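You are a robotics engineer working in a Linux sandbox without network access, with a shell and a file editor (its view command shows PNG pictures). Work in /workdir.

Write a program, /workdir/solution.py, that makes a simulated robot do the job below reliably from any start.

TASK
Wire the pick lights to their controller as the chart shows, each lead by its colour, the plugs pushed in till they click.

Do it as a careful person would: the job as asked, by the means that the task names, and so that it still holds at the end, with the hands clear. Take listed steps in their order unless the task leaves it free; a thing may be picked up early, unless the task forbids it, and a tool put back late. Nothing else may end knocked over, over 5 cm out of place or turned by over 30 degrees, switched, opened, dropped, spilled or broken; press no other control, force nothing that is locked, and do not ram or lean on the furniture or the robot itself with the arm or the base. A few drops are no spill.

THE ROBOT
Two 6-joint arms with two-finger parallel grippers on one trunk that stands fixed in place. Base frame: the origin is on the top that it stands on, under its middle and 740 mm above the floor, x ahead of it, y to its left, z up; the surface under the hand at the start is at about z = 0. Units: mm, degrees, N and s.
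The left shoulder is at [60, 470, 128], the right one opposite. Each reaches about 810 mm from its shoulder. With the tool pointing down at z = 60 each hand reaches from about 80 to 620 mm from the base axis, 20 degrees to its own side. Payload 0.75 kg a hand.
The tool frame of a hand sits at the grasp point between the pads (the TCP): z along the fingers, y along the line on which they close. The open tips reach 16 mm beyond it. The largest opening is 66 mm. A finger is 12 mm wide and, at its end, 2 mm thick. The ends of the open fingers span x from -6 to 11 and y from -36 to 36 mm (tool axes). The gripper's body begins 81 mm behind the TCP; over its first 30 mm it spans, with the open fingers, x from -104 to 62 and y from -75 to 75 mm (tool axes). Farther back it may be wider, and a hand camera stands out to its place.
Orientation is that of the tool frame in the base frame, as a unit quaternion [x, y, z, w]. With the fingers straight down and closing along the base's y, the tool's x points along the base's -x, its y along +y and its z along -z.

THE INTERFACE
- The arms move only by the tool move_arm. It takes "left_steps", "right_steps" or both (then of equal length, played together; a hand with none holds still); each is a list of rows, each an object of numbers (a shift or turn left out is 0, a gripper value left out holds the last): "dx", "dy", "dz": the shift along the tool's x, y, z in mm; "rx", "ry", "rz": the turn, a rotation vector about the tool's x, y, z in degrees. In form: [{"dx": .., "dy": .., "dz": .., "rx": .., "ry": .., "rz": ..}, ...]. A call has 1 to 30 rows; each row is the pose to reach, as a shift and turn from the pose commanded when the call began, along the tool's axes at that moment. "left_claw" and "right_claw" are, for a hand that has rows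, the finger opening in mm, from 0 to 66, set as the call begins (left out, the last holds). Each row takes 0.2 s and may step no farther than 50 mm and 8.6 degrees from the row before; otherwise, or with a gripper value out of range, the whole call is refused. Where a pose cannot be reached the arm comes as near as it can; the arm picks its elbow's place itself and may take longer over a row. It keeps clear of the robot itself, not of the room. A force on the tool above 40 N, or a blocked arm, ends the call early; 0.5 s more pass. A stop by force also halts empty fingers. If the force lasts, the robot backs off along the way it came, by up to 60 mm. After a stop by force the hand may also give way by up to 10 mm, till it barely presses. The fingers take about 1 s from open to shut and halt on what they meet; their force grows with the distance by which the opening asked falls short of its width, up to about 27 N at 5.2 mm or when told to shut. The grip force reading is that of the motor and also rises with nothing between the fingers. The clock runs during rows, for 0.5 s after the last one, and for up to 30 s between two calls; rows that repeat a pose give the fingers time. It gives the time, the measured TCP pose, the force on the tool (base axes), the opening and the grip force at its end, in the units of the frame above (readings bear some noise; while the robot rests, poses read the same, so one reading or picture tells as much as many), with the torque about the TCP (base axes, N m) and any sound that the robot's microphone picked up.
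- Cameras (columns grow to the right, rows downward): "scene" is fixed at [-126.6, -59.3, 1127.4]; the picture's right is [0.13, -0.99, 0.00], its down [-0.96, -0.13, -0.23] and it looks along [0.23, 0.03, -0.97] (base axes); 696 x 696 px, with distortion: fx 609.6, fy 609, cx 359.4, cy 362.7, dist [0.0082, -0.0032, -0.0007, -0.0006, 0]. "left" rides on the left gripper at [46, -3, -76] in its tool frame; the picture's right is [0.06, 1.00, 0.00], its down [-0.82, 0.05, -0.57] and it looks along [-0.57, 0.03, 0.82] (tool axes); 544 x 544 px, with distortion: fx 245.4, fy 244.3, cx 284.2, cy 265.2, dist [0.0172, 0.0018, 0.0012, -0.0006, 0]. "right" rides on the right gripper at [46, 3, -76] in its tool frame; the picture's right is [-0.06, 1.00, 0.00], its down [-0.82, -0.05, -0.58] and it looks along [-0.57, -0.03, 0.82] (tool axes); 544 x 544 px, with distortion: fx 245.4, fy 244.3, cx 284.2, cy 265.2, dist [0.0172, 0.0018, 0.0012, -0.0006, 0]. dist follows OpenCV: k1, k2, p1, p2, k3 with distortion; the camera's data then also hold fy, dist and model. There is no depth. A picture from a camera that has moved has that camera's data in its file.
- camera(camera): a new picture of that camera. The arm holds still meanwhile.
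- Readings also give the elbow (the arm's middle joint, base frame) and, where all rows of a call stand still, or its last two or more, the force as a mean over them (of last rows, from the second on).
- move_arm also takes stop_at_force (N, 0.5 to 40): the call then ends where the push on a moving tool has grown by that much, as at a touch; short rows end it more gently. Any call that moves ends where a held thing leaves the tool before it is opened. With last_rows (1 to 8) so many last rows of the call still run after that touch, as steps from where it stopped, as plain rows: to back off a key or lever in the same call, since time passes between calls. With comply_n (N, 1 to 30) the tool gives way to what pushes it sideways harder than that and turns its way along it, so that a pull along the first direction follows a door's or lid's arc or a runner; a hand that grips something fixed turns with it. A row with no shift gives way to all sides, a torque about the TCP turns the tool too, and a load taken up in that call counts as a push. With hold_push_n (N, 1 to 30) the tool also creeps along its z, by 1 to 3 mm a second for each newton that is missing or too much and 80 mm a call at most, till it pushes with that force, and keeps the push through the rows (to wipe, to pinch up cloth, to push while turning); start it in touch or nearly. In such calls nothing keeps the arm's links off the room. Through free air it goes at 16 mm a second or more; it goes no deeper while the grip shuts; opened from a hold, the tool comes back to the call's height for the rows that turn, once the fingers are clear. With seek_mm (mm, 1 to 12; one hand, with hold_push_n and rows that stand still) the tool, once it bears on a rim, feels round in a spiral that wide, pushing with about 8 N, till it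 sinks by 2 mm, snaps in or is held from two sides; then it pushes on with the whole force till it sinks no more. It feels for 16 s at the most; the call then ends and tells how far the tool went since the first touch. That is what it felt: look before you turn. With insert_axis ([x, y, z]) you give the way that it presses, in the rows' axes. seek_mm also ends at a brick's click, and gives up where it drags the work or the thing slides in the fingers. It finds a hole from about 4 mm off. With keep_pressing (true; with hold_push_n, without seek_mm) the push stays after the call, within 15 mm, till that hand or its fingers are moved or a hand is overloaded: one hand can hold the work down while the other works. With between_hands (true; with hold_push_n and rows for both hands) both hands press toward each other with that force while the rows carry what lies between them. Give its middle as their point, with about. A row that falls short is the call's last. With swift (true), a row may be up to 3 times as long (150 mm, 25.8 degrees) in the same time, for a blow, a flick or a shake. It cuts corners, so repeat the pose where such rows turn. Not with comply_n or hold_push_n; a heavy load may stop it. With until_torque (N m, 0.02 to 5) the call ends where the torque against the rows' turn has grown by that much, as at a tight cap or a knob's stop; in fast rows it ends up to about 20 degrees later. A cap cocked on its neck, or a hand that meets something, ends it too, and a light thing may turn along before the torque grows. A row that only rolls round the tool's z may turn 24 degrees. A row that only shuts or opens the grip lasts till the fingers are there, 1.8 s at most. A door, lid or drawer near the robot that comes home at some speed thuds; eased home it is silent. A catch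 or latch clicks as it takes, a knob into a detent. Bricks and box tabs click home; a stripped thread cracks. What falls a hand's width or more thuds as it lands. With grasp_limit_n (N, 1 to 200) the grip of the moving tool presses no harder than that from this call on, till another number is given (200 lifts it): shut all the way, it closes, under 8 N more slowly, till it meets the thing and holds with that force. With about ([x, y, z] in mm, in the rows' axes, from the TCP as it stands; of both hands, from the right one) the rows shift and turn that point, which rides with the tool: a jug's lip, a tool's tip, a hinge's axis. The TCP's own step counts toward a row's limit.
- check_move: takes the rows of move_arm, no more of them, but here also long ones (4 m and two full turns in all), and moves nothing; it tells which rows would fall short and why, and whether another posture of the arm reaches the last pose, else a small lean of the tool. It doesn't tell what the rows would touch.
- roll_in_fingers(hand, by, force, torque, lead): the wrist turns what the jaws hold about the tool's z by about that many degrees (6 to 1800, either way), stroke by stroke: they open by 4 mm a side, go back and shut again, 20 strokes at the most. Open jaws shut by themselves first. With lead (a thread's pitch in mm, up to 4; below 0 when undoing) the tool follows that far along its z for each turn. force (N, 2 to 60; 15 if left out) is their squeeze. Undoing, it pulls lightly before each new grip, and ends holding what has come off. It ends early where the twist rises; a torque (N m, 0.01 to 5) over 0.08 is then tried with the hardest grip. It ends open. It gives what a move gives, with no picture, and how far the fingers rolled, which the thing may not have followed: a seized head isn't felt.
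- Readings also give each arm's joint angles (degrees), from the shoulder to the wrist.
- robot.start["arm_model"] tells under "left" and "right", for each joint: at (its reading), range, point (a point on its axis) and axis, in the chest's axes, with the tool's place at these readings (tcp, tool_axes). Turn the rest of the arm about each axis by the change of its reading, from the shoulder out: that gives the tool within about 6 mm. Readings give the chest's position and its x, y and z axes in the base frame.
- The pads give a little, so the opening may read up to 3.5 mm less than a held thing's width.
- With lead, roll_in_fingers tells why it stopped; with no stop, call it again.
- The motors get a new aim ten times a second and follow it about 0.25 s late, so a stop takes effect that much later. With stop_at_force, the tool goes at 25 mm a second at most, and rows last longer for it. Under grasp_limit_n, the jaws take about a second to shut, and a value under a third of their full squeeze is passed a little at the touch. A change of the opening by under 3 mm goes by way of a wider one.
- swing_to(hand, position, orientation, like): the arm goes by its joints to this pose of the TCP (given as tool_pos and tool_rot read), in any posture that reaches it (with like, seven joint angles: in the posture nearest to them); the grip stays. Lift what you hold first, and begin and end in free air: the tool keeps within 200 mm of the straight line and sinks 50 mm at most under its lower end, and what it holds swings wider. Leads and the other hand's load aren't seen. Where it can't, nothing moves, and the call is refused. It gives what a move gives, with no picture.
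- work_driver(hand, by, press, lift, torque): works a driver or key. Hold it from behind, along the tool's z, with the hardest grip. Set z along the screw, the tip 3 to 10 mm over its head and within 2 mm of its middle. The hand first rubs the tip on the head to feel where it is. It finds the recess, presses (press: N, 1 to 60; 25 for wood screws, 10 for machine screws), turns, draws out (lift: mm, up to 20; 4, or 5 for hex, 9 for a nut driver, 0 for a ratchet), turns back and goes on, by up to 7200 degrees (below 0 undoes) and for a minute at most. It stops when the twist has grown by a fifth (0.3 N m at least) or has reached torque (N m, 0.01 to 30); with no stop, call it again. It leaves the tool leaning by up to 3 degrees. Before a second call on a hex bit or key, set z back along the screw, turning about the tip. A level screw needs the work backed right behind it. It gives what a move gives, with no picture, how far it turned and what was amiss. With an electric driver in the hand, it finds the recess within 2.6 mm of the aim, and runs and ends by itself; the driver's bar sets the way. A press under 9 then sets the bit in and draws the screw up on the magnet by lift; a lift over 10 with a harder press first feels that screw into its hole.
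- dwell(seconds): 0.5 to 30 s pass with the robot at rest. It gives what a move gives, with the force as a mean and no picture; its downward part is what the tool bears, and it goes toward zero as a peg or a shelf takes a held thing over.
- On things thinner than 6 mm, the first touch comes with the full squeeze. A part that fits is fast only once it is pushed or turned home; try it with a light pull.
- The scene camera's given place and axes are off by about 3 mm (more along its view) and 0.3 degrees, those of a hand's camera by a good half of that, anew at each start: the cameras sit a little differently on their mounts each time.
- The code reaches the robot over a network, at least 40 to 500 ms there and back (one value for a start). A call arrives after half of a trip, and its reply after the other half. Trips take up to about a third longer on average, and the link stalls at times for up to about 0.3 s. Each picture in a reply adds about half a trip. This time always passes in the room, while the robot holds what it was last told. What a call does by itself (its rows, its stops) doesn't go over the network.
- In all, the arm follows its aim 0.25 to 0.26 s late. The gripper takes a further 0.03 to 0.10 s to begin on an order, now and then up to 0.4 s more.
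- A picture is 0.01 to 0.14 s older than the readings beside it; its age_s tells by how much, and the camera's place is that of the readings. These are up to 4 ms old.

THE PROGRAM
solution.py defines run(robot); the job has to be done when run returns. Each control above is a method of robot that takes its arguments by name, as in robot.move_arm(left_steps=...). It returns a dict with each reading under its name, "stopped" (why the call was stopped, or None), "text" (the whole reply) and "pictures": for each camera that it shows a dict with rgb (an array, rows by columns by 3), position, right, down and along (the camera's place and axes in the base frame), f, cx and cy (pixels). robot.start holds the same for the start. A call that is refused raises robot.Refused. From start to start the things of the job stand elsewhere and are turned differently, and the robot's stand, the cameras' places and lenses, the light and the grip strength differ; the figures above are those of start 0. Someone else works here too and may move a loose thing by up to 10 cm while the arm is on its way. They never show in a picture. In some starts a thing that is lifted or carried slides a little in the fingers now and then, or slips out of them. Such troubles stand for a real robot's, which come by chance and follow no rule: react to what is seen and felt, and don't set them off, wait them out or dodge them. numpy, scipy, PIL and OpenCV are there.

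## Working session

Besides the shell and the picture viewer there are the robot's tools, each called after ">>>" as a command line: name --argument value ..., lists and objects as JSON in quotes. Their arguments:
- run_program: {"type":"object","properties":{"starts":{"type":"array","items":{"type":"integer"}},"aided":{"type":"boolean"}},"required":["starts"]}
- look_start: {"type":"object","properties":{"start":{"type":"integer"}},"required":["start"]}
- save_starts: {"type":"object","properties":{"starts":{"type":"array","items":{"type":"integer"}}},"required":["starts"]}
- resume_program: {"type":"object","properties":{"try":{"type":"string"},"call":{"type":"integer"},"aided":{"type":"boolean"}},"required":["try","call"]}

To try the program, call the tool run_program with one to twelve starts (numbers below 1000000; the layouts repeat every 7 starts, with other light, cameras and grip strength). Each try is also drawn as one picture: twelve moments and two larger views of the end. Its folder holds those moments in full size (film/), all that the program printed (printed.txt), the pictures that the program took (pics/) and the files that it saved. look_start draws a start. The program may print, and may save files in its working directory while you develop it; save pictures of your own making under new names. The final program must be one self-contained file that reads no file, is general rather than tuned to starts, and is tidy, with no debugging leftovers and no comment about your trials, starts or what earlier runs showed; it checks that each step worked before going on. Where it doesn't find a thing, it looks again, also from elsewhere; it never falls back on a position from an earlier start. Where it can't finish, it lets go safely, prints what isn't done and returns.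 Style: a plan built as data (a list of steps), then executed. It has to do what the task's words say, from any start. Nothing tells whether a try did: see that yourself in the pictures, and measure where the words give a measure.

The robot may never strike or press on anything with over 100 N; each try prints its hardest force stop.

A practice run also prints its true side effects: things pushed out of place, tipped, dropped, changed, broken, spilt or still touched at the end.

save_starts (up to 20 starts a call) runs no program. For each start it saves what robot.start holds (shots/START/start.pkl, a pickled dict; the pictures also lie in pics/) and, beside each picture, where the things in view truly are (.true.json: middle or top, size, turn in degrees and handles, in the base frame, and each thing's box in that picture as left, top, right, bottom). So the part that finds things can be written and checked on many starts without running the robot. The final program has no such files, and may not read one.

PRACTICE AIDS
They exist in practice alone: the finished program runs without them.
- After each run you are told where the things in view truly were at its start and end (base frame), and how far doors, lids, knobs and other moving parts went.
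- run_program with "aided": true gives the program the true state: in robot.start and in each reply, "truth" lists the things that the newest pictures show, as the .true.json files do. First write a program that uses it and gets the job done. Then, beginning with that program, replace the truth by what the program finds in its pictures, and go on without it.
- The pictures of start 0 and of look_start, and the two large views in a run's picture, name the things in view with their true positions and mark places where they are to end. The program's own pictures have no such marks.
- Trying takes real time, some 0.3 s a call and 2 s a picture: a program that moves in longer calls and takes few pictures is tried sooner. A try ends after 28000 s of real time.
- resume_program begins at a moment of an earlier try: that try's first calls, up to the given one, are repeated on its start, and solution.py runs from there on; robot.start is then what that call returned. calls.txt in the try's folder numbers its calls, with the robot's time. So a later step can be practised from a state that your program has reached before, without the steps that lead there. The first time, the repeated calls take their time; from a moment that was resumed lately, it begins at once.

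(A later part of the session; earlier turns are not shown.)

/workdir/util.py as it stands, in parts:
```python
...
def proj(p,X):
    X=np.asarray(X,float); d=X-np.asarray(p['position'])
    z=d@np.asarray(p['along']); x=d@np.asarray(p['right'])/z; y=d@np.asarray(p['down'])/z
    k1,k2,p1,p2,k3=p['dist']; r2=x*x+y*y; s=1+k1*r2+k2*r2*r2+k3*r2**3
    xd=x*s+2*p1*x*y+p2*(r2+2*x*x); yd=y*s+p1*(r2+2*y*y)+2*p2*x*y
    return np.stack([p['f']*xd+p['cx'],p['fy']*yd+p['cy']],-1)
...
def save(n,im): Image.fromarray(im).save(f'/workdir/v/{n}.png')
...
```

>>> run_program --starts '[0,3,11,16]' --aided true

```text
start 0: the program ran to its end; ended at 86 s after 76 calls; force stops 0; side effects: none; picture: runs/006_start0/film.png
truly, at the start (base frame, mm): red lead middle [108.0, -5.0, 3.0]; red plug middle [208.0, -21.0, 7.0], turned -125.0 degrees; red plug middle [156.0, -95.0, 7.0], turned -125.0 degrees; green lead middle [88.0, 129.0, 3.0]; green plug middle [196.0, 131.0, 7.0], turned -125.0 degrees; green plug middle [145.0, 57.0, 7.0], turned -125.0 degrees; blue lead middle [-29.0, 234.0, 3.0]; blue plug middle [69.0, 261.0, 7.0], turned -101.0 degrees; blue plug middle [51.0, 173.0, 7.0], turned -101.0 degrees; yellow lead middle [-12.0, -167.0, 3.0]; yellow plug middle [89.0, -150.0, 7.0], turned -106.0 degrees; yellow plug middle [63.0, -236.0, 7.0], turned -106.0 degrees; clip box middle [180.0, 600.0, 9.0], turned -95.0 degrees; wiring chart middle [434.0, -16.0, 131.0], turned -87.0 degrees; soap box middle [50.0, 600.0, 9.0], turned -86.0 degrees
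truly, at the end (base frame, mm): red lead middle [108.0, -5.0, 3.0]; red plug middle [208.0, -21.0, 7.0], turned -125.0 degrees; red plug middle [156.0, -95.0, 7.0], turned -125.0 degrees; green lead middle [88.0, 129.0, 3.0]; green plug middle [196.0, 131.0, 7.0], turned -125.0 degrees; green plug middle [145.0, 57.0, 7.0], turned -125.0 degrees; blue lead middle [-29.0, 234.0, 3.0]; blue plug middle [69.0, 261.0, 7.0], turned -101.0 degrees; blue plug middle [51.0, 173.0, 7.0], turned -101.0 degrees; yellow lead middle [-12.0, -167.0, 3.0]; yellow plug middle [89.0, -150.0, 7.0], turned -106.0 degrees; yellow plug middle [63.0, -236.0, 7.0], turned -106.0 degrees; clip box middle [180.0, 600.0, 9.0], turned -95.0 degrees; soap box middle [50.0, 600.0, 9.0], turned -86.0 degrees; wiring chart middle [434.0, -16.0, 131.0], turned -87.0 degrees
truly, parts that move: teal mailer right inner wall turns from 90 (shut) to 0 (open) degrees: 0 at the start, 0 to 0 on the way, 0 at the end

start 3: the program ran to its end; ended at 86 s after 76 calls; force stops 0; side effects: none; picture: runs/006_start3/film.png
truly, at the start (base frame, mm): red lead middle [78.0, -148.0, 3.0]; red plug middle [146.0, -72.0, 7.0], turned -67.0 degrees; red plug middle [180.0, -155.0, 7.0], turned -67.0 degrees; green lead middle [107.0, 125.0, 6.0]; green plug middle [207.0, 106.0, 7.0], turned -129.0 degrees; green plug middle [150.0, 36.0, 7.0], turned -129.0 degrees; blue lead middle [-3.0, 117.0, 3.0]; blue plug middle [75.0, 184.0, 7.0], turned -76.0 degrees; blue plug middle [97.0, 96.0, 7.0], turned -76.0 degrees; yellow lead middle [14.0, -294.0, 3.0]; yellow plug middle [77.0, -220.0, 7.0], turned -68.0 degrees; yellow plug middle [116.0, -287.0, 7.0], turned -60.0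 degrees; wiring chart middle [459.0, -146.0, 131.0], turned -99.0 degrees
truly, at the end (base frame, mm): red lead middle [78.0, -148.0, 3.0]; red plug middle [146.0, -72.0, 7.0], turned -67.0 degrees; red plug middle [180.0, -155.0, 7.0], turned -67.0 degrees; green lead middle [107.0, 125.0, 6.0]; green plug middle [207.0, 106.0, 7.0], turned -129.0 degrees; green plug middle [150.0, 36.0, 7.0], turned -129.0 degrees; blue lead middle [-3.0, 117.0, 3.0]; blue plug middle [75.0, 184.0, 7.0], turned -76.0 degrees; blue plug middle [97.0, 96.0, 7.0], turned -76.0 degrees; yellow lead middle [14.0, -294.0, 3.0]; yellow plug middle [77.0, -220.0, 7.0], turned -68.0 degrees; yellow plug middle [116.0, -287.0, 7.0], turned -60.0 degrees; wiring chart middle [459.0, -146.0, 131.0], turned -99.0 degrees; clip box middle [180.0, 600.0, 9.0], turned -95.0 degrees; soap box middle [50.0, 600.0, 9.0], turned -86.0 degrees
truly, parts that move: teal mailer right inner wall turns from 90 (shut) to 0 (open) degrees: 0 at the start, 0 to 0 on the way, 0 at the end

start 11: the program ran to its end; ended at 77 s after 76 calls; force stops 0; side effects: none; picture: runs/006_start11/film.png
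truly, at the start (base frame, mm): red lead middle [70.0, -100.0, 3.0]; red plug middle [141.0, -28.0, 7.0], turned -71.0 degrees; red plug middle [171.0, -113.0, 7.0], turned -71.0 degrees; green lead middle [20.0, 125.0, 3.0]; green plug middle [117.0, 156.0, 7.0], turned -99.0 degrees; green plug middle [103.0, 67.0, 7.0], turned -99.0 degrees; blue lead middle [-74.0, 190.0, 3.0]; blue plug middle [13.0, 243.0, 7.0], turned -85.0 degrees; blue plug middle [21.0, 153.0, 7.0], turned -85.0 degrees; yellow lead middle [-24.0, -237.0, 3.0]; yellow plug middle [78.0, -242.0, 7.0], turned -119.0 degrees; yellow plug middle [35.0, -321.0, 7.0], turned -119.0 degrees; clip box middle [180.0, 600.0, 9.0], turned -95.0 degrees; teal mailer right lid wing middle [271.0, 795.0, 2.0], turned to 0.0 degrees (shut 90.0, open 0.0); wiring chart middle [428.0, 67.0, 131.0], turned -91.0 degrees; soap box middle [50.0, 600.0, 9.0], turned -86.0 degrees
truly, at the end (base frame, mm): red lead middle [70.0, -100.0, 3.0]; red plug middle [141.0, -28.0, 7.0], turned -71.0 degrees; red plug middle [171.0, -113.0, 7.0], turned -71.0 degrees; green lead middle [20.0, 125.0, 3.0]; green plug middle [117.0, 156.0, 7.0], turned -99.0 degrees; green plug middle [103.0, 67.0, 7.0], turned -99.0 degrees; blue lead middle [-74.0, 190.0, 3.0]; blue plug middle [13.0, 243.0, 7.0], turned -85.0 degrees; blue plug middle [21.0, 153.0, 7.0], turned -85.0 degrees; yellow lead middle [-24.0, -237.0, 3.0]; yellow plug middle [78.0, -242.0, 7.0], turned -119.0 degrees; yellow plug middle [35.0, -321.0, 7.0], turned -119.0 degrees; clip box middle [180.0, 600.0, 9.0], turned -95.0 degrees; wiring chart middle [428.0, 67.0, 131.0], turned -91.0 degrees; soap box middle [50.0, 600.0, 9.0], turned -86.0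 degrees; teal mailer right inner wall middle [88.0, 706.0, 2.0], turned to 0.0 degrees (shut 90.0, open 0.0)
truly, parts that move: teal mailer right lid wing turns from 90 (shut) to 0 (open) degrees: 0 at the start, 0 to 0 on the way, 0 at the end; teal mailer right inner wall turns from 90 (shut) to 0 (open) degrees: 0 at the start, 0 to 0 on the way, 0 at the end

start 16: the program ran to its end; ended at 62 s after 76 calls; force stops 0; side effects: none; picture: runs/006_start16/film.png
truly, at the start (base frame, mm): red lead middle [35.0, -101.0, 3.0]; red plug middle [113.0, -36.0, 7.0], turned -77.0 degrees; red plug middle [134.0, -124.0, 7.0], turned -77.0 degrees; green lead middle [96.0, 133.0, 3.0]; green plug middle [197.0, 148.0, 7.0], turned -108.0 degrees; green plug middle [170.0, 62.0, 7.0], turned -108.0 degrees; blue lead middle [84.0, 243.0, 3.0]; blue plug middle [176.0, 286.0, 7.0], turned -91.0 degrees; blue plug middle [175.0, 196.0, 7.0], turned -91.0 degrees; yellow lead middle [40.0, -272.0, 3.0]; yellow plug middle [133.0, -231.0, 7.0], turned -93.0 degrees; yellow plug middle [129.0, -321.0, 7.0], turned -93.0 degrees; wiring chart middle [483.0, -22.0, 131.0], turned -96.0 degrees
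truly, at the end (base frame, mm): red lead middle [35.0, -101.0, 3.0]; red plug middle [113.0, -36.0, 7.0], turned -77.0 degrees; red plug middle [134.0, -124.0, 7.0], turned -77.0 degrees; green lead middle [96.0, 133.0, 3.0]; green plug middle [197.0, 148.0, 7.0], turned -108.0 degrees; green plug middle [170.0, 62.0, 7.0], turned -108.0 degrees; blue lead middle [84.0, 243.0, 3.0]; blue plug middle [176.0, 286.0, 7.0], turned -91.0 degrees; blue plug middle [175.0, 196.0, 7.0], turned -91.0 degrees; yellow lead middle [40.0, -272.0, 3.0]; yellow plug middle [133.0, -231.0, 7.0], turned -93.0 degrees; yellow plug middle [129.0, -321.0, 7.0], turned -93.0 degrees; clip box middle [180.0, 600.0, 9.0], turned -95.0 degrees; soap box middle [50.0, 600.0, 9.0], turned -86.0 degrees; wiring chart middle [483.0, -22.0, 131.0], turned -96.0 degrees; teal mailer right inner wall middle [88.0, 706.0, 2.0], turned to 0.0 degrees (shut 90.0, open 0.0)
truly, parts that move: teal mailer right inner wall turns from 90 (shut) to 0 (open) degrees: 0 at the start, 0 to 0 on the way, 0 at the end
```

```bash
cd /workdir; cat > cal4.py <<'E'
from util import *
def L(d,h): return [pickle.load(open(f,'rb')) for f in sorted(glob.glob(f'runs/{d}/{h}_*.pkl'))]
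a=np.max([p['rgb'] for p in L('006_start0','left')],0)
P=[p for p in L('005_start0','left') if p['rgb'].shape[0]==544]
b=np.max([p['rgb'] for p in P if p['gap']>30],0); c=np.max([p['rgb'] for p in P if p['gap']<30],0)
ims=[]
for im in (a,b,c):
    im=cv2.resize((255*(im[::-1,::-1][:400,:400]/255.)**.7).astype(np.uint8),None,fx=1.6,fy=1.6,interpolation=cv2.INTER_CUBIC)
    for k in range(0,400,50):
        cv2.line(im,(int(k*1.6),0),(int(k*1.6),640),(0,255,255),1);cv2.line(im,(0,int(k*1.6)),(640,int(k*1.6)),(0,255,255),1)
    ims.append(im)
save('s',np.hstack(ims))
for d in ('006_start0','006_start3','006_start11'):
  for h in('left','right'):
    p=L(d,h)[0];R=p['tool_R'];print(h,np.round(R.T@(p['position']-p['tool_p']),2),np.round(R.T@np.array([p['right'],p['down'],p['along']]).T,3).T.tolist(),p['f'],p['cx'],p['cy'],p['dist'])
E
python3 cal4.py
```

```text
left [ 45.78  -3.04 -74.7 ] [[0.06, 0.998, -0.001], [-0.818, 0.048, -0.573], [-0.572, 0.035, 0.819]] 245.4 284.2 265.2 [ 0.0172  0.0018  0.0012 -0.0006  0.    ]
right [ 46.18   2.09 -76.21] [[-0.058, 0.998, -0.001], [-0.817, -0.048, -0.574], [-0.573, -0.033, 0.819]] 245.4 284.2 265.2 [ 0.0172  0.0018  0.0012 -0.0006  0.    ]
left [ 46.98  -3.6  -75.09] [[0.064, 0.998, 0.001], [-0.816, 0.053, -0.575], [-0.574, 0.036, 0.818]] 245.4 284.2 265.2 [ 0.0172  0.0018  0.0012 -0.0006  0.    ]
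right [ 46.46   1.96 -76.3 ] [[-0.058, 0.998, -0.0], [-0.817, -0.048, -0.575], [-0.574, -0.033, 0.818]] 245.4 284.2 265.2 [ 0.0172  0.0018  0.0012 -0.0006  0.    ]
left [ 45.81  -2.76 -74.82] [[0.062, 0.998, -0.0], [-0.817, 0.051, -0.575], [-0.574, 0.036, 0.818]] 245.4 284.2 265.2 [ 0.0172  0.0018  0.0012 -0.0006  0.    ]
right [ 46.04   3.08 -75.92] [[-0.059, 0.998, -0.001], [-0.816, -0.049, -0.576], [-0.575, -0.033, 0.817]] 245.4 284.2 265.2 [ 0.0172  0.0018  0.0012 -0.0006  0.    ]
```

View /workdir/v/s.png

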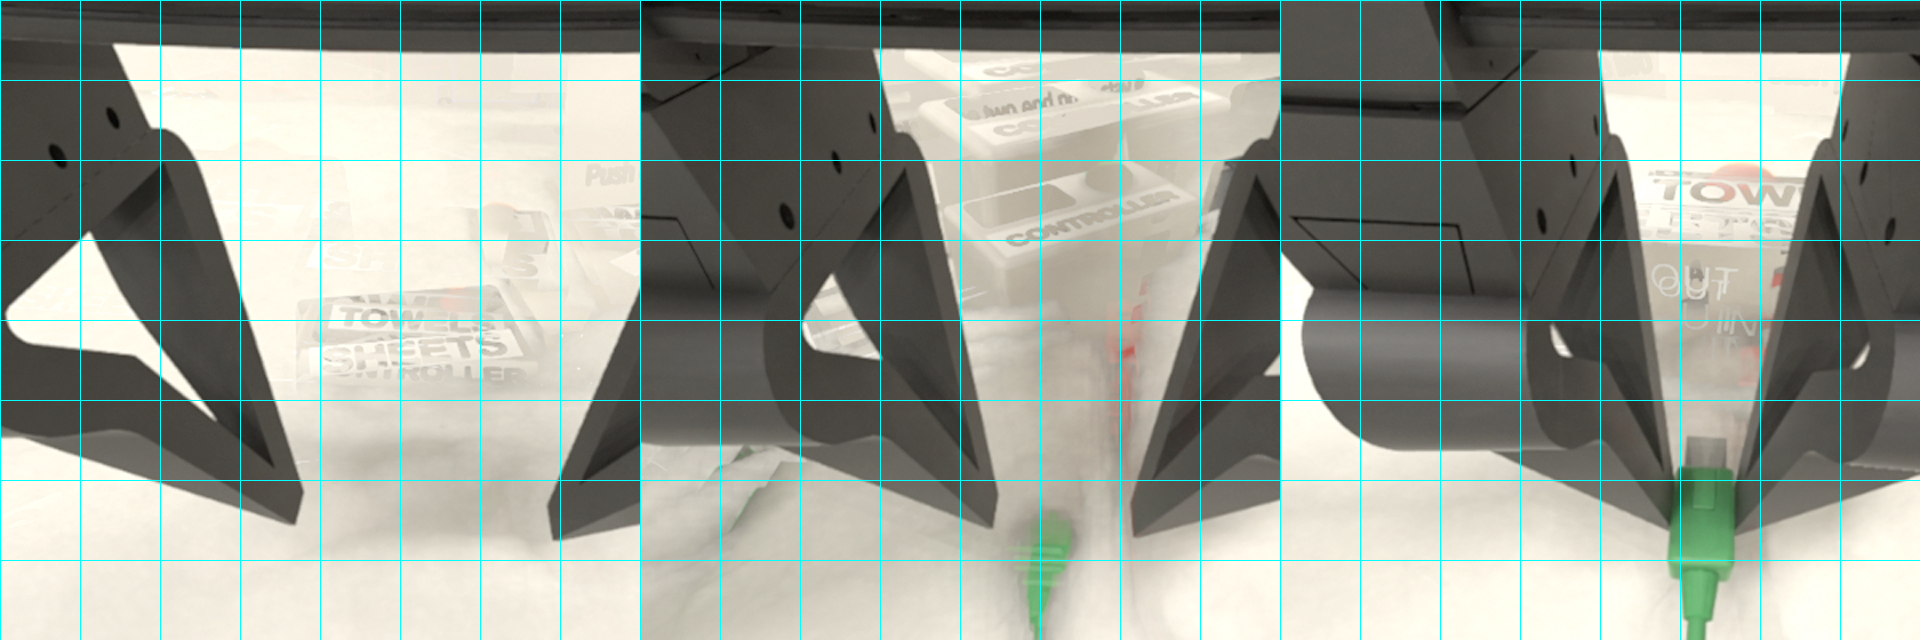

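```bash
cd /workdir; cat > cal5.py <<'E'
from util import *
from scipy.optimize import least_squares
np.set_printoptions(precision=1,suppress=True)
p=pickle.load(open('runs/006_start0/left_000.pkl','rb'));R=p['tool_R']
c=dict(p,position=R.T@(p['position']-p['tool_p']),**{k:R.T@p[k] for k in('right','down','along')})
pts={'tip rear':[(66,1,184.4,328),(36,1,220.6,330),(66,-1,345.6,338),(36,-1,309,336)],'tip front':[(66,1,189.4,307.5),(36,1,223.7,309),(66,-1,342,316),(36,-1,307,315)],
'shoulder':[(66,1,122,100),(36,1,177,100),(14.6,1,216,100)],'top':[(66,1,71,27.5),(36,1,146,30),(14.6,1,199,32),(14.6,-1,356,34)],'outer':[(66,1,12.5,274),(36,1,84,281),(14.6,1,131,282)]}
for k,o in pts.items():
    r=least_squares(lambda x:np.concatenate([proj(c,[x[0],s*(g/2+x[1]),x[2]])-(543-u,543-v) for g,s,u,v in o]),[0,0,0]);print(k,r.x,r.fun)
# finger silhouettes across starts
for h in('left','right'):
  out=[]
  for d in('006_start0','006_start3','006_start11','006_start16'):
    a=np.max([pickle.load(open(f,'rb'))['rgb'] for f in glob.glob(f'runs/{d}/{h}_*.pkl')],0).astype(float).mean(2)
    m=a<0.55*np.median(a[:150]);t=[]
    for sl in(slice(150,272),slice(272,420)):
        ys,xs=np.nonzero(m[150:300,sl]);t.append((int(xs[ys==ys.min()].mean())+sl.start,int(ys.min())+150))
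    out.append(t)
  print(h,out)
E
python3 cal5.py
```

```text
tip rear [ 0.6  4.2 35.6] [ 3.4 -0.4  8.5 -0.1  7.8  0.8  3.6  0.7]
tip front [-9.9  3.7 34.3] [ 3.2 -0.2  7.6 -0.3  7.2  0.4  3.1  1.1]
shoulder [-30.9   5.8 -47.3] [-0.1  1.7  0.2 -0.3 -0.1 -1.4]
top [-31.1  10.2 -60.4] [-4.6 -0.1  4.7 -0.1 10.7  0.5 10.4  0.7]
outer [ 18.   18.6 -31.1] [-0.6 -1.9  1.5  1.7 -0.9  0.2]
left [[(195, 206), (361, 216)], [(198, 207), (373, 217)], [(194, 199), (369, 209)], [(199, 205), (372, 215)]]
right [[(205, 215), (374, 206)], [(201, 214), (375, 205)], [(198, 217), (376, 208)], [(198, 213), (376, 203)]]
```

```bash
cd /workdir; cat > vis0.py <<'E'
import numpy as np, cv2
from scipy.spatial.transform import Rotation as Rot
def rv(R): return Rot.from_matrix(R).as_rotvec(degrees=True)
def rm(w): return Rot.from_rotvec(w,degrees=True).as_matrix()
class View:
    def __init__(s,p):
        s.rgb=p['rgb']; s.t=np.array(p['position'],float)
        s.R=Rot.from_matrix(np.array([p['right'],p['down'],p['along']]).T).as_matrix()
        s.f=np.array([p['f'],p['fy']]); s.c=np.array([p['cx'],p['cy']]); s.dist=np.array(p['dist'],float)
        g=np.sqrt(s.rgb.astype(np.float32).mean(2)+4)
        s.gray=cv2.GaussianBlur(g,(0,0),0.6)
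        s.free=np.ones(g.shape,np.uint8)
    def px(s,Xc):
        x=Xc[...,0]/Xc[...,2]; y=Xc[...,1]/Xc[...,2]
        k1,k2,p1,p2,k3=s.dist; r2=np.minimum(x*x+y*y,4); k=1+r2*(k1+r2*(k2+r2*k3))
        return np.stack([x*k+2*p1*x*y+p2*(r2+2*x*x),y*k+p1*(r2+2*y*y)+2*p2*x*y],-1)*s.f+s.c
    def project(s,X,R=None,t=None):
        return s.px((X-(s.t if t is None else t))@(s.R if R is None else R))
def sample(im,uv,mode=cv2.INTER_CUBIC):
    uv=uv.astype(np.float32)
    return cv2.remap(im,uv[...,0],uv[...,1],mode,borderMode=cv2.BORDER_CONSTANT)
def rect(c,u,v,kind,n=(10,6),trim=0.85):
    """rows: point, bright-side normal, tangent, kind(0 edge,1 ridge); kind sign: +1 bright inside, -1 dark inside, 0 ridge"""
    c,u,v=map(lambda a:np.array(a,float),(c,u,v)); out=[]
    for a,b,k in((u,v,n[0]),(v,u,n[1])):
        for sg in(-1,1):
            for t in np.linspace(-trim,trim,k):
                out.append(np.r_[c+sg*b+t*a,-sg*b/np.linalg.norm(b)*(kind or 1),a/np.linalg.norm(a),kind==0])
    return np.array(out)
def normals(V,M,R,t):
    X=M[:,:3]; uv=V.project(X,R,t); d=V.project(X+0.3*M[:,6:9],R,t)-uv; b=V.project(X+0.3*M[:,3:6],R,t)-uv
    n=np.stack([d[:,1],-d[:,0]],1); n/=np.linalg.norm(n,axis=1)[:,None]+1e-9
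    n*=np.sign((n*b).sum(1))[:,None]
    ok=(((X-t)@R)[:,2]>20)&(sample(V.free,uv[None],cv2.INTER_NEAREST)[0]>0)
    return uv,n,ok
def response(V,uv,n,ridge,off):
    P=sample(V.gray,uv[:,None]+n[:,None]*np.arange(off[0]-1.5,off[-1]+1.6,0.5)[None,:,None])
    e=P[:,4:-2]-P[:,2:-4]; r=(2*P[:,3:-3]-P[:,:-6]-P[:,6:])*0.8
    return np.where(ridge[:,None]>0,r,e)
def measure(V,M,R,t,reach):
    uv,n,ok=normals(V,M,R,t); off=np.arange(-reach,reach+.1,0.5)
    G=response(V,uv,n,M[:,9],off)
    k=np.argmax(G*(1-0.3*(off/reach)**2),1); i=np.arange(len(k)); kk=np.clip(k,1,len(off)-2)
    a,b,c=G[i,kk-1],G[i,kk],G[i,kk+1]
    ok&=(k==kk)&(b>0.25)
    d=off[kk]+np.clip(0.25*(a-c)/np.minimum(a-2*b+c,-1e-6),-.5,.5)
    return uv+n*d[:,None],n,ok,b
def coarse(V,M,R,t,reach=40):
    g=cv2.GaussianBlur(V.gray,(0,0),1.5); gx=cv2.Sobel(g,-1,1,0)/8*V.free; gy=cv2.Sobel(g,-1,0,1)/8*V.free
    M=M[M[:,9]==0]; o=np.arange(-reach,reach+1,2.); S=np.stack(np.meshgrid(o,o),-1).reshape(-1,2); best=(-1,)
    cen=M[:,:3].mean(0); d=cen-t
    for roll in(-4,-2,0,2,4):
      for sc in(-.08,-.04,0,.04,.08):
        R1=rm(roll*d/np.linalg.norm(d))@R; t1=t+sc*d
        uv,n,ok=normals(V,M,R1,t1); P=uv[None]+S[:,None]
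        s=np.clip(sample(gx,P,1)*n[:,0]+sample(gy,P,1)*n[:,1],-.3,.6).mean(1)
        k=s.argmax()
        if s[k]>best[0]: best=(s[k],R1,t1,uv.mean(0),S[k])
    s,R1,t1,u,S=best
    a=np.r_[(u-V.c)/V.f,1]; b=np.r_[(u+S-V.c)/V.f,1]
    w=np.degrees(np.cross(b,a)/np.linalg.norm(a)/np.linalg.norm(b))
    return R1@rm(w),t1,s
def fit(V,M,R,t,R0,t0,sig,reaches=(6,4,3,2,2)):
    bias=0.
    for reach in reaches:
        tg,n,ok,w=measure(V,M,R,t,reach); X=M[ok,:3]; tg=tg[ok]; n=n[ok]; edge=1-M[ok,9]
        if ok.sum()<10: return None
        for it in range(4):
            f=lambda x:((V.project(X,rm(x[3:6])@R,t+x[:3])-tg)*n).sum(1)+(bias+x[6])*edge
            r=f(np.zeros(7)); J=np.stack([(f(e*1e-3)-r)/1e-3 for e in np.eye(7)],1)
            W=1/(1+(r/(0.2*reach))**2)/0.4**2; Pw=1/np.r_[sig,0.3]**2
            H=J.T@(J*W[:,None])+np.diag(Pw)
            x=-np.linalg.solve(H,J.T@(W*r)+Pw*np.r_[t-t0,rv(R@R0.T),bias-0.3])
            R=rm(x[3:6])@R; t=t+x[:3]; bias+=x[6]
    vis=normals(V,M,R,t)[2]
    return dict(R=R,t=t,bias=bias,cov=np.linalg.inv(H)[:6,:6],good=(np.abs(r)<0.7).sum(),vis=vis.sum(),rms=np.median(np.abs(r))*1.5,ok=ok,tg=tg,n=n,r=r)
FINGER=np.array([[5,0,17],[-6,0,17],[-32,0,-47],[-33,2,-62],[-33,80,-62],[18,80,-31],[18,18,-31]],float)
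def mask(V,p,R,gap,grow=9):
    m=np.zeros(V.gray.shape,np.uint8)
    for sg in(-1,1):
        X=p+((FINGER+[0,gap/2,0])*[1,sg,1])@R.T
        cv2.fillPoly(m,[V.project(X).round().astype(np.int32)],1)
    m[-40:]=1; m[:2]=1; m[:,:2]=1; m[:,-2:]=1
    V.free=1-cv2.dilate(m,np.ones((grow,grow),np.uint8))
E
cat > cal6.py <<'E'
from util import *
from vis0 import *
from scipy.optimize import least_squares
from scipy.sparse import lil_matrix
np.set_printoptions(precision=2,suppress=True,linewidth=170)
names='H lx0 lx1 ly py pz pw ph | Hc dx0 dx1 dy0 dy1 cpy cpz cpw cph cx'.replace('| ','').split()
g0=np.array([70.5,3,24,46,26,32,6.5,4.6, 83,30,53,0,46,26,32,6.2,4.3,0.])
YS=[300,140,-30,-200,-360]; X0=237
def model(g):
    H,lx0,lx1,ly,py,pz,pw,ph,Hc,dx0,dx1,dy0,dy1,cpy,cpz,cpw,cph,cx=g; out=[]
    for k,y in enumerate(YS):
        if k!=2: m=[rect([(lx0+lx1)/2,0,H],[0,ly,0],[(lx1-lx0)/2,0,0],1,(20,8))]+[rect([0,s*py,pz],[0,pw,0],[0,0,ph],0,(6,4),.7) for s in(-1,1)]
        else: m=[rect([cx+(dx0+dx1)/2,(dy0+dy1)/2,Hc],[0,(dy1-dy0)/2,0],[(dx1-dx0)/2,0,0],-1,(14,8),.7)]+[rect([cx,s*cpy,cpz],[0,cpw,0],[0,0,cph],-1,(6,4),.7) for s in(-1,1)]
        m=np.vstack(m); m[:,:3]+=[X0,y,0]; out.append(m)
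    return np.vstack(out)
def load():
    D=[]
    for d in('006_start0','006_start3','006_start11','006_start16'):
        for f in sorted(glob.glob(f'runs/{d}/[lr][ei]*_0*.pkl')):
            p=pickle.load(open(f,'rb')); V=View(p); mask(V,p['tool_p'],p['tool_R'],p['gap']); D.append(dict(f=f,p=p,V=V,run=d))
    return D
if __name__=='__main__':
    D=load(); g=g0.copy(); M=model(g)
    for d in D:
        V=d['V']; uv,n,ok=normals(V,M,V.R,V.t); near=(np.linalg.norm(uv-V.c,axis=1)<190)&(((M[:,:3]-V.t)@V.R)[:,2]>30)
        d['fit']=None
        if near.sum()<40: continue
        R,t,s=coarse(V,M[near],V.R,V.t); d['fit']=fit(V,M,R,t,V.R,V.t,[15]*3+[5]*3)
    for rnd in range(3):
        U=[d for d in D if d['fit'] and d['fit']['good']>0.55*d['fit']['vis'] and d['fit']['good']>50]
        print(len(U),'of',len(D),'rms',np.median([d['fit']['rms'] for d in U]),'bias',np.mean([d['fit']['bias'] for d in U]))
        # Schur complement on the geometry
        Hs=np.diag(np.full(len(g),1/5.**2)); bs=np.zeros(len(g)); Hs[5,5]+=1e4; Hs[14,14]+=0; dM=[(model(g+e*1e-3)-M)[:,:3] for e in np.eye(len(g))]
        for d in U:
            F=d['fit'];V=d['V'];ok=F['ok'];X=M[ok,:3]
            f=lambda x,dX=0:((V.project(X+dX,rm(x[3:6])@F['R'],F['t']+x[:3])-F['tg'])*F['n']).sum(1)+(F['bias']+x[6])*(1-M[ok,9])
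            r=f(np.zeros(7));Jp=np.stack([(f(e*1e-3)-r)/1e-3 for e in np.eye(7)],1);Jg=np.stack([(f(np.zeros(7),m[ok])-r)/1e-3 for m in dM],1)
            W=1/(1+(r/.4)**2)/.4**2; A=np.linalg.inv(Jp.T@(Jp*W[:,None])+np.diag([1e-3]*6+[10])); B=Jg.T@(Jp*W[:,None])
            Hs+=Jg.T@(Jg*W[:,None])-B@A@B.T; bs+=Jg.T@(W*r)-B@A@Jp.T@(W*r)
        g-=np.linalg.solve(Hs,bs); M=model(g)
        print(' '.join(f'{n}={v:.2f}({s:.2f})' for n,v,s in zip(names,g,np.sqrt(np.diag(np.linalg.inv(Hs))))))
        for d in D:
            if d['fit']: d['fit']=fit(d['V'],M,d['fit']['R'],d['fit']['t'],d['V'].R,d['V'].t,[15]*3+[5]*3,(4,3,2,2))
    pickle.dump((g,[d['fit'] for d in D]),open('fits.pkl','wb'))
    ims=[]
    for d in D[1:144:12]:
        im=cv2.resize(d['p']['rgb'],None,fx=2,fy=2); im[cv2.resize(d['V'].free,None,fx=2,fy=2)==0]//=2
        if d['fit']:
            uv,n,ok=normals(d['V'],M,d['fit']['R'],d['fit']['t'])
            for u in uv[ok]: cv2.circle(im,tuple((u*2+.5).round().astype(int)),1,(255,0,0),-1)
        ims.append(im[::-1,::-1][100:600,300:790])
    save('s',np.vstack([np.hstack(ims[i:i+4]) for i in(0,4,8)]))
E
time python3 cal6.py
```

```text
/workdir/vis0.py:51: RuntimeWarning: Mean of empty slice.
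  cen=M[:,:3].mean(0); d=cen-t
numpy/_core/_methods.py:136: RuntimeWarning: invalid value encountered in divide
  ret = um.true_divide(
Traceback (most recent call last):
  File "/workdir/cal6.py", line 28, in <module>
    R,t,s=coarse(V,M[near],V.R,V.t); d['fit']=fit(V,M,R,t,V.R,V.t,[15]*3+[5]*3)
          ~~~~~~^^^^^^^^^^^^^^^^^^^
  File "/workdir/vis0.py", line 55, in coarse
    uv,n,ok=normals(V,M,R1,t1); P=uv[None]+S[:,None]
            ~~~~~~~^^^^^^^^^^^
  File "/workdir/vis0.py", line 34, in normals
    ok=(((X-t)@R)[:,2]>20)&(sample(V.free,uv[None],cv2.INTER_NEAREST)[0]>0)
                            ~~~~~~^^^^^^^^^^^^^^^^^^^^^^^^^^^^^^^^^^^
  File "/workdir/vis0.py", line 21, in sample
    return cv2.remap(im,uv[...,0],uv[...,1],mode,borderMode=cv2.BORDER_CONSTANT)
           ~~~~~~~~~^^^^^^^^^^^^^^^^^^^^^^^^^^^^^^^^^^^^^^^^^^^^^^^^^^^^^^^^^^^^
cv2.error: OpenCV(4.12.0) /io/opencv/modules/imgproc/src/imgwarp.cpp:1703: error: (-215:Assertion failed) !_map1.empty() in function 'remap'


real	0m6.215s
user	0m5.263s
sys	0m0.925s
```

View /workdir/v/s.png

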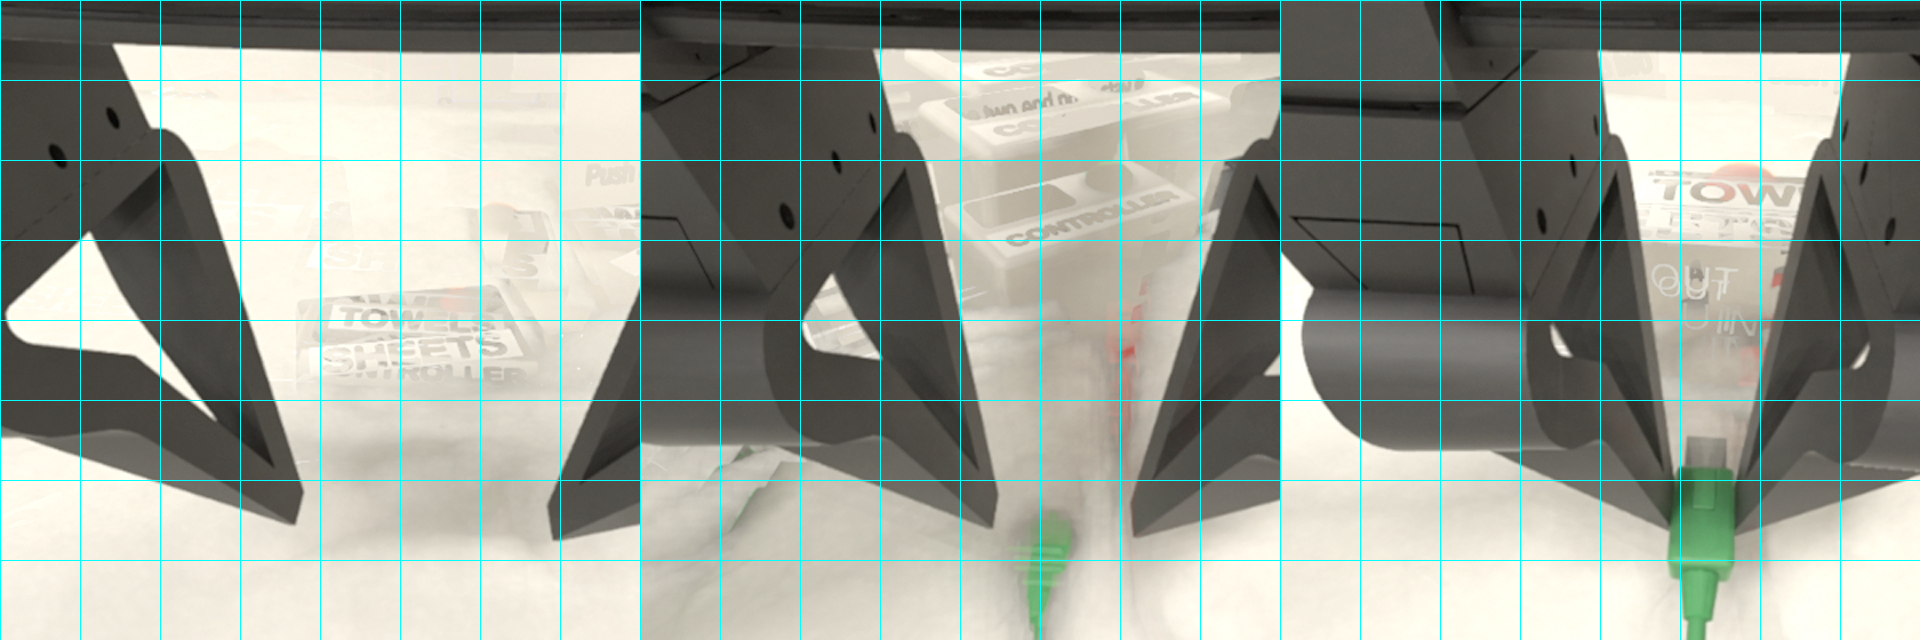

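```bash
cd /workdir; sed -i 's/if near.sum()<40: continue/if (near\&(M[:,9]==0)).sum()<30: continue/' cal6.py; time python3 cal6.py
```

```text
116 of 144 rms 0.2570623396735525 bias 0.4978316212340166
H=68.79(0.09) lx0=3.07(0.13) lx1=24.11(0.09) ly=45.82(0.06) py=26.14(0.03) pz=32.00(0.01) pw=6.76(0.02) ph=4.88(0.03) Hc=82.23(0.19) dx0=29.38(0.19) dx1=52.57(0.14) dy0=0.20(0.05) dy1=46.15(0.08) cpy=26.11(0.05) cpz=32.09(0.23) cpw=6.24(0.03) cph=4.11(0.04) cx=0.01(0.17)
124 of 144 rms 0.17434499137117965 bias 0.4062798653444958
H=68.11(0.05) lx0=3.35(0.10) lx1=24.12(0.07) ly=45.54(0.04) py=26.05(0.02) pz=32.00(0.01) pw=6.82(0.01) ph=4.93(0.01) Hc=81.62(0.14) dx0=29.42(0.16) dx1=52.51(0.11) dy0=0.27(0.04) dy1=46.13(0.06) cpy=26.11(0.03) cpz=32.08(0.17) cpw=6.28(0.03) cph=4.14(0.03) cx=-0.01(0.13)
124 of 144 rms 0.12442527011969154 bias 0.32108485309963714
H=67.96(0.04) lx0=3.46(0.09) lx1=24.05(0.06) ly=45.43(0.03) py=26.01(0.02) pz=32.00(0.01) pw=6.82(0.01) ph=4.93(0.01) Hc=81.22(0.13) dx0=29.42(0.15) dx1=52.46(0.10) dy0=0.23(0.04) dy1=46.01(0.05) cpy=26.01(0.03) cpz=32.08(0.14) cpw=6.33(0.03) cph=4.23(0.03) cx=0.00(0.12)
real	0m20.800s
user	0m20.477s
sys	0m1.292s
```

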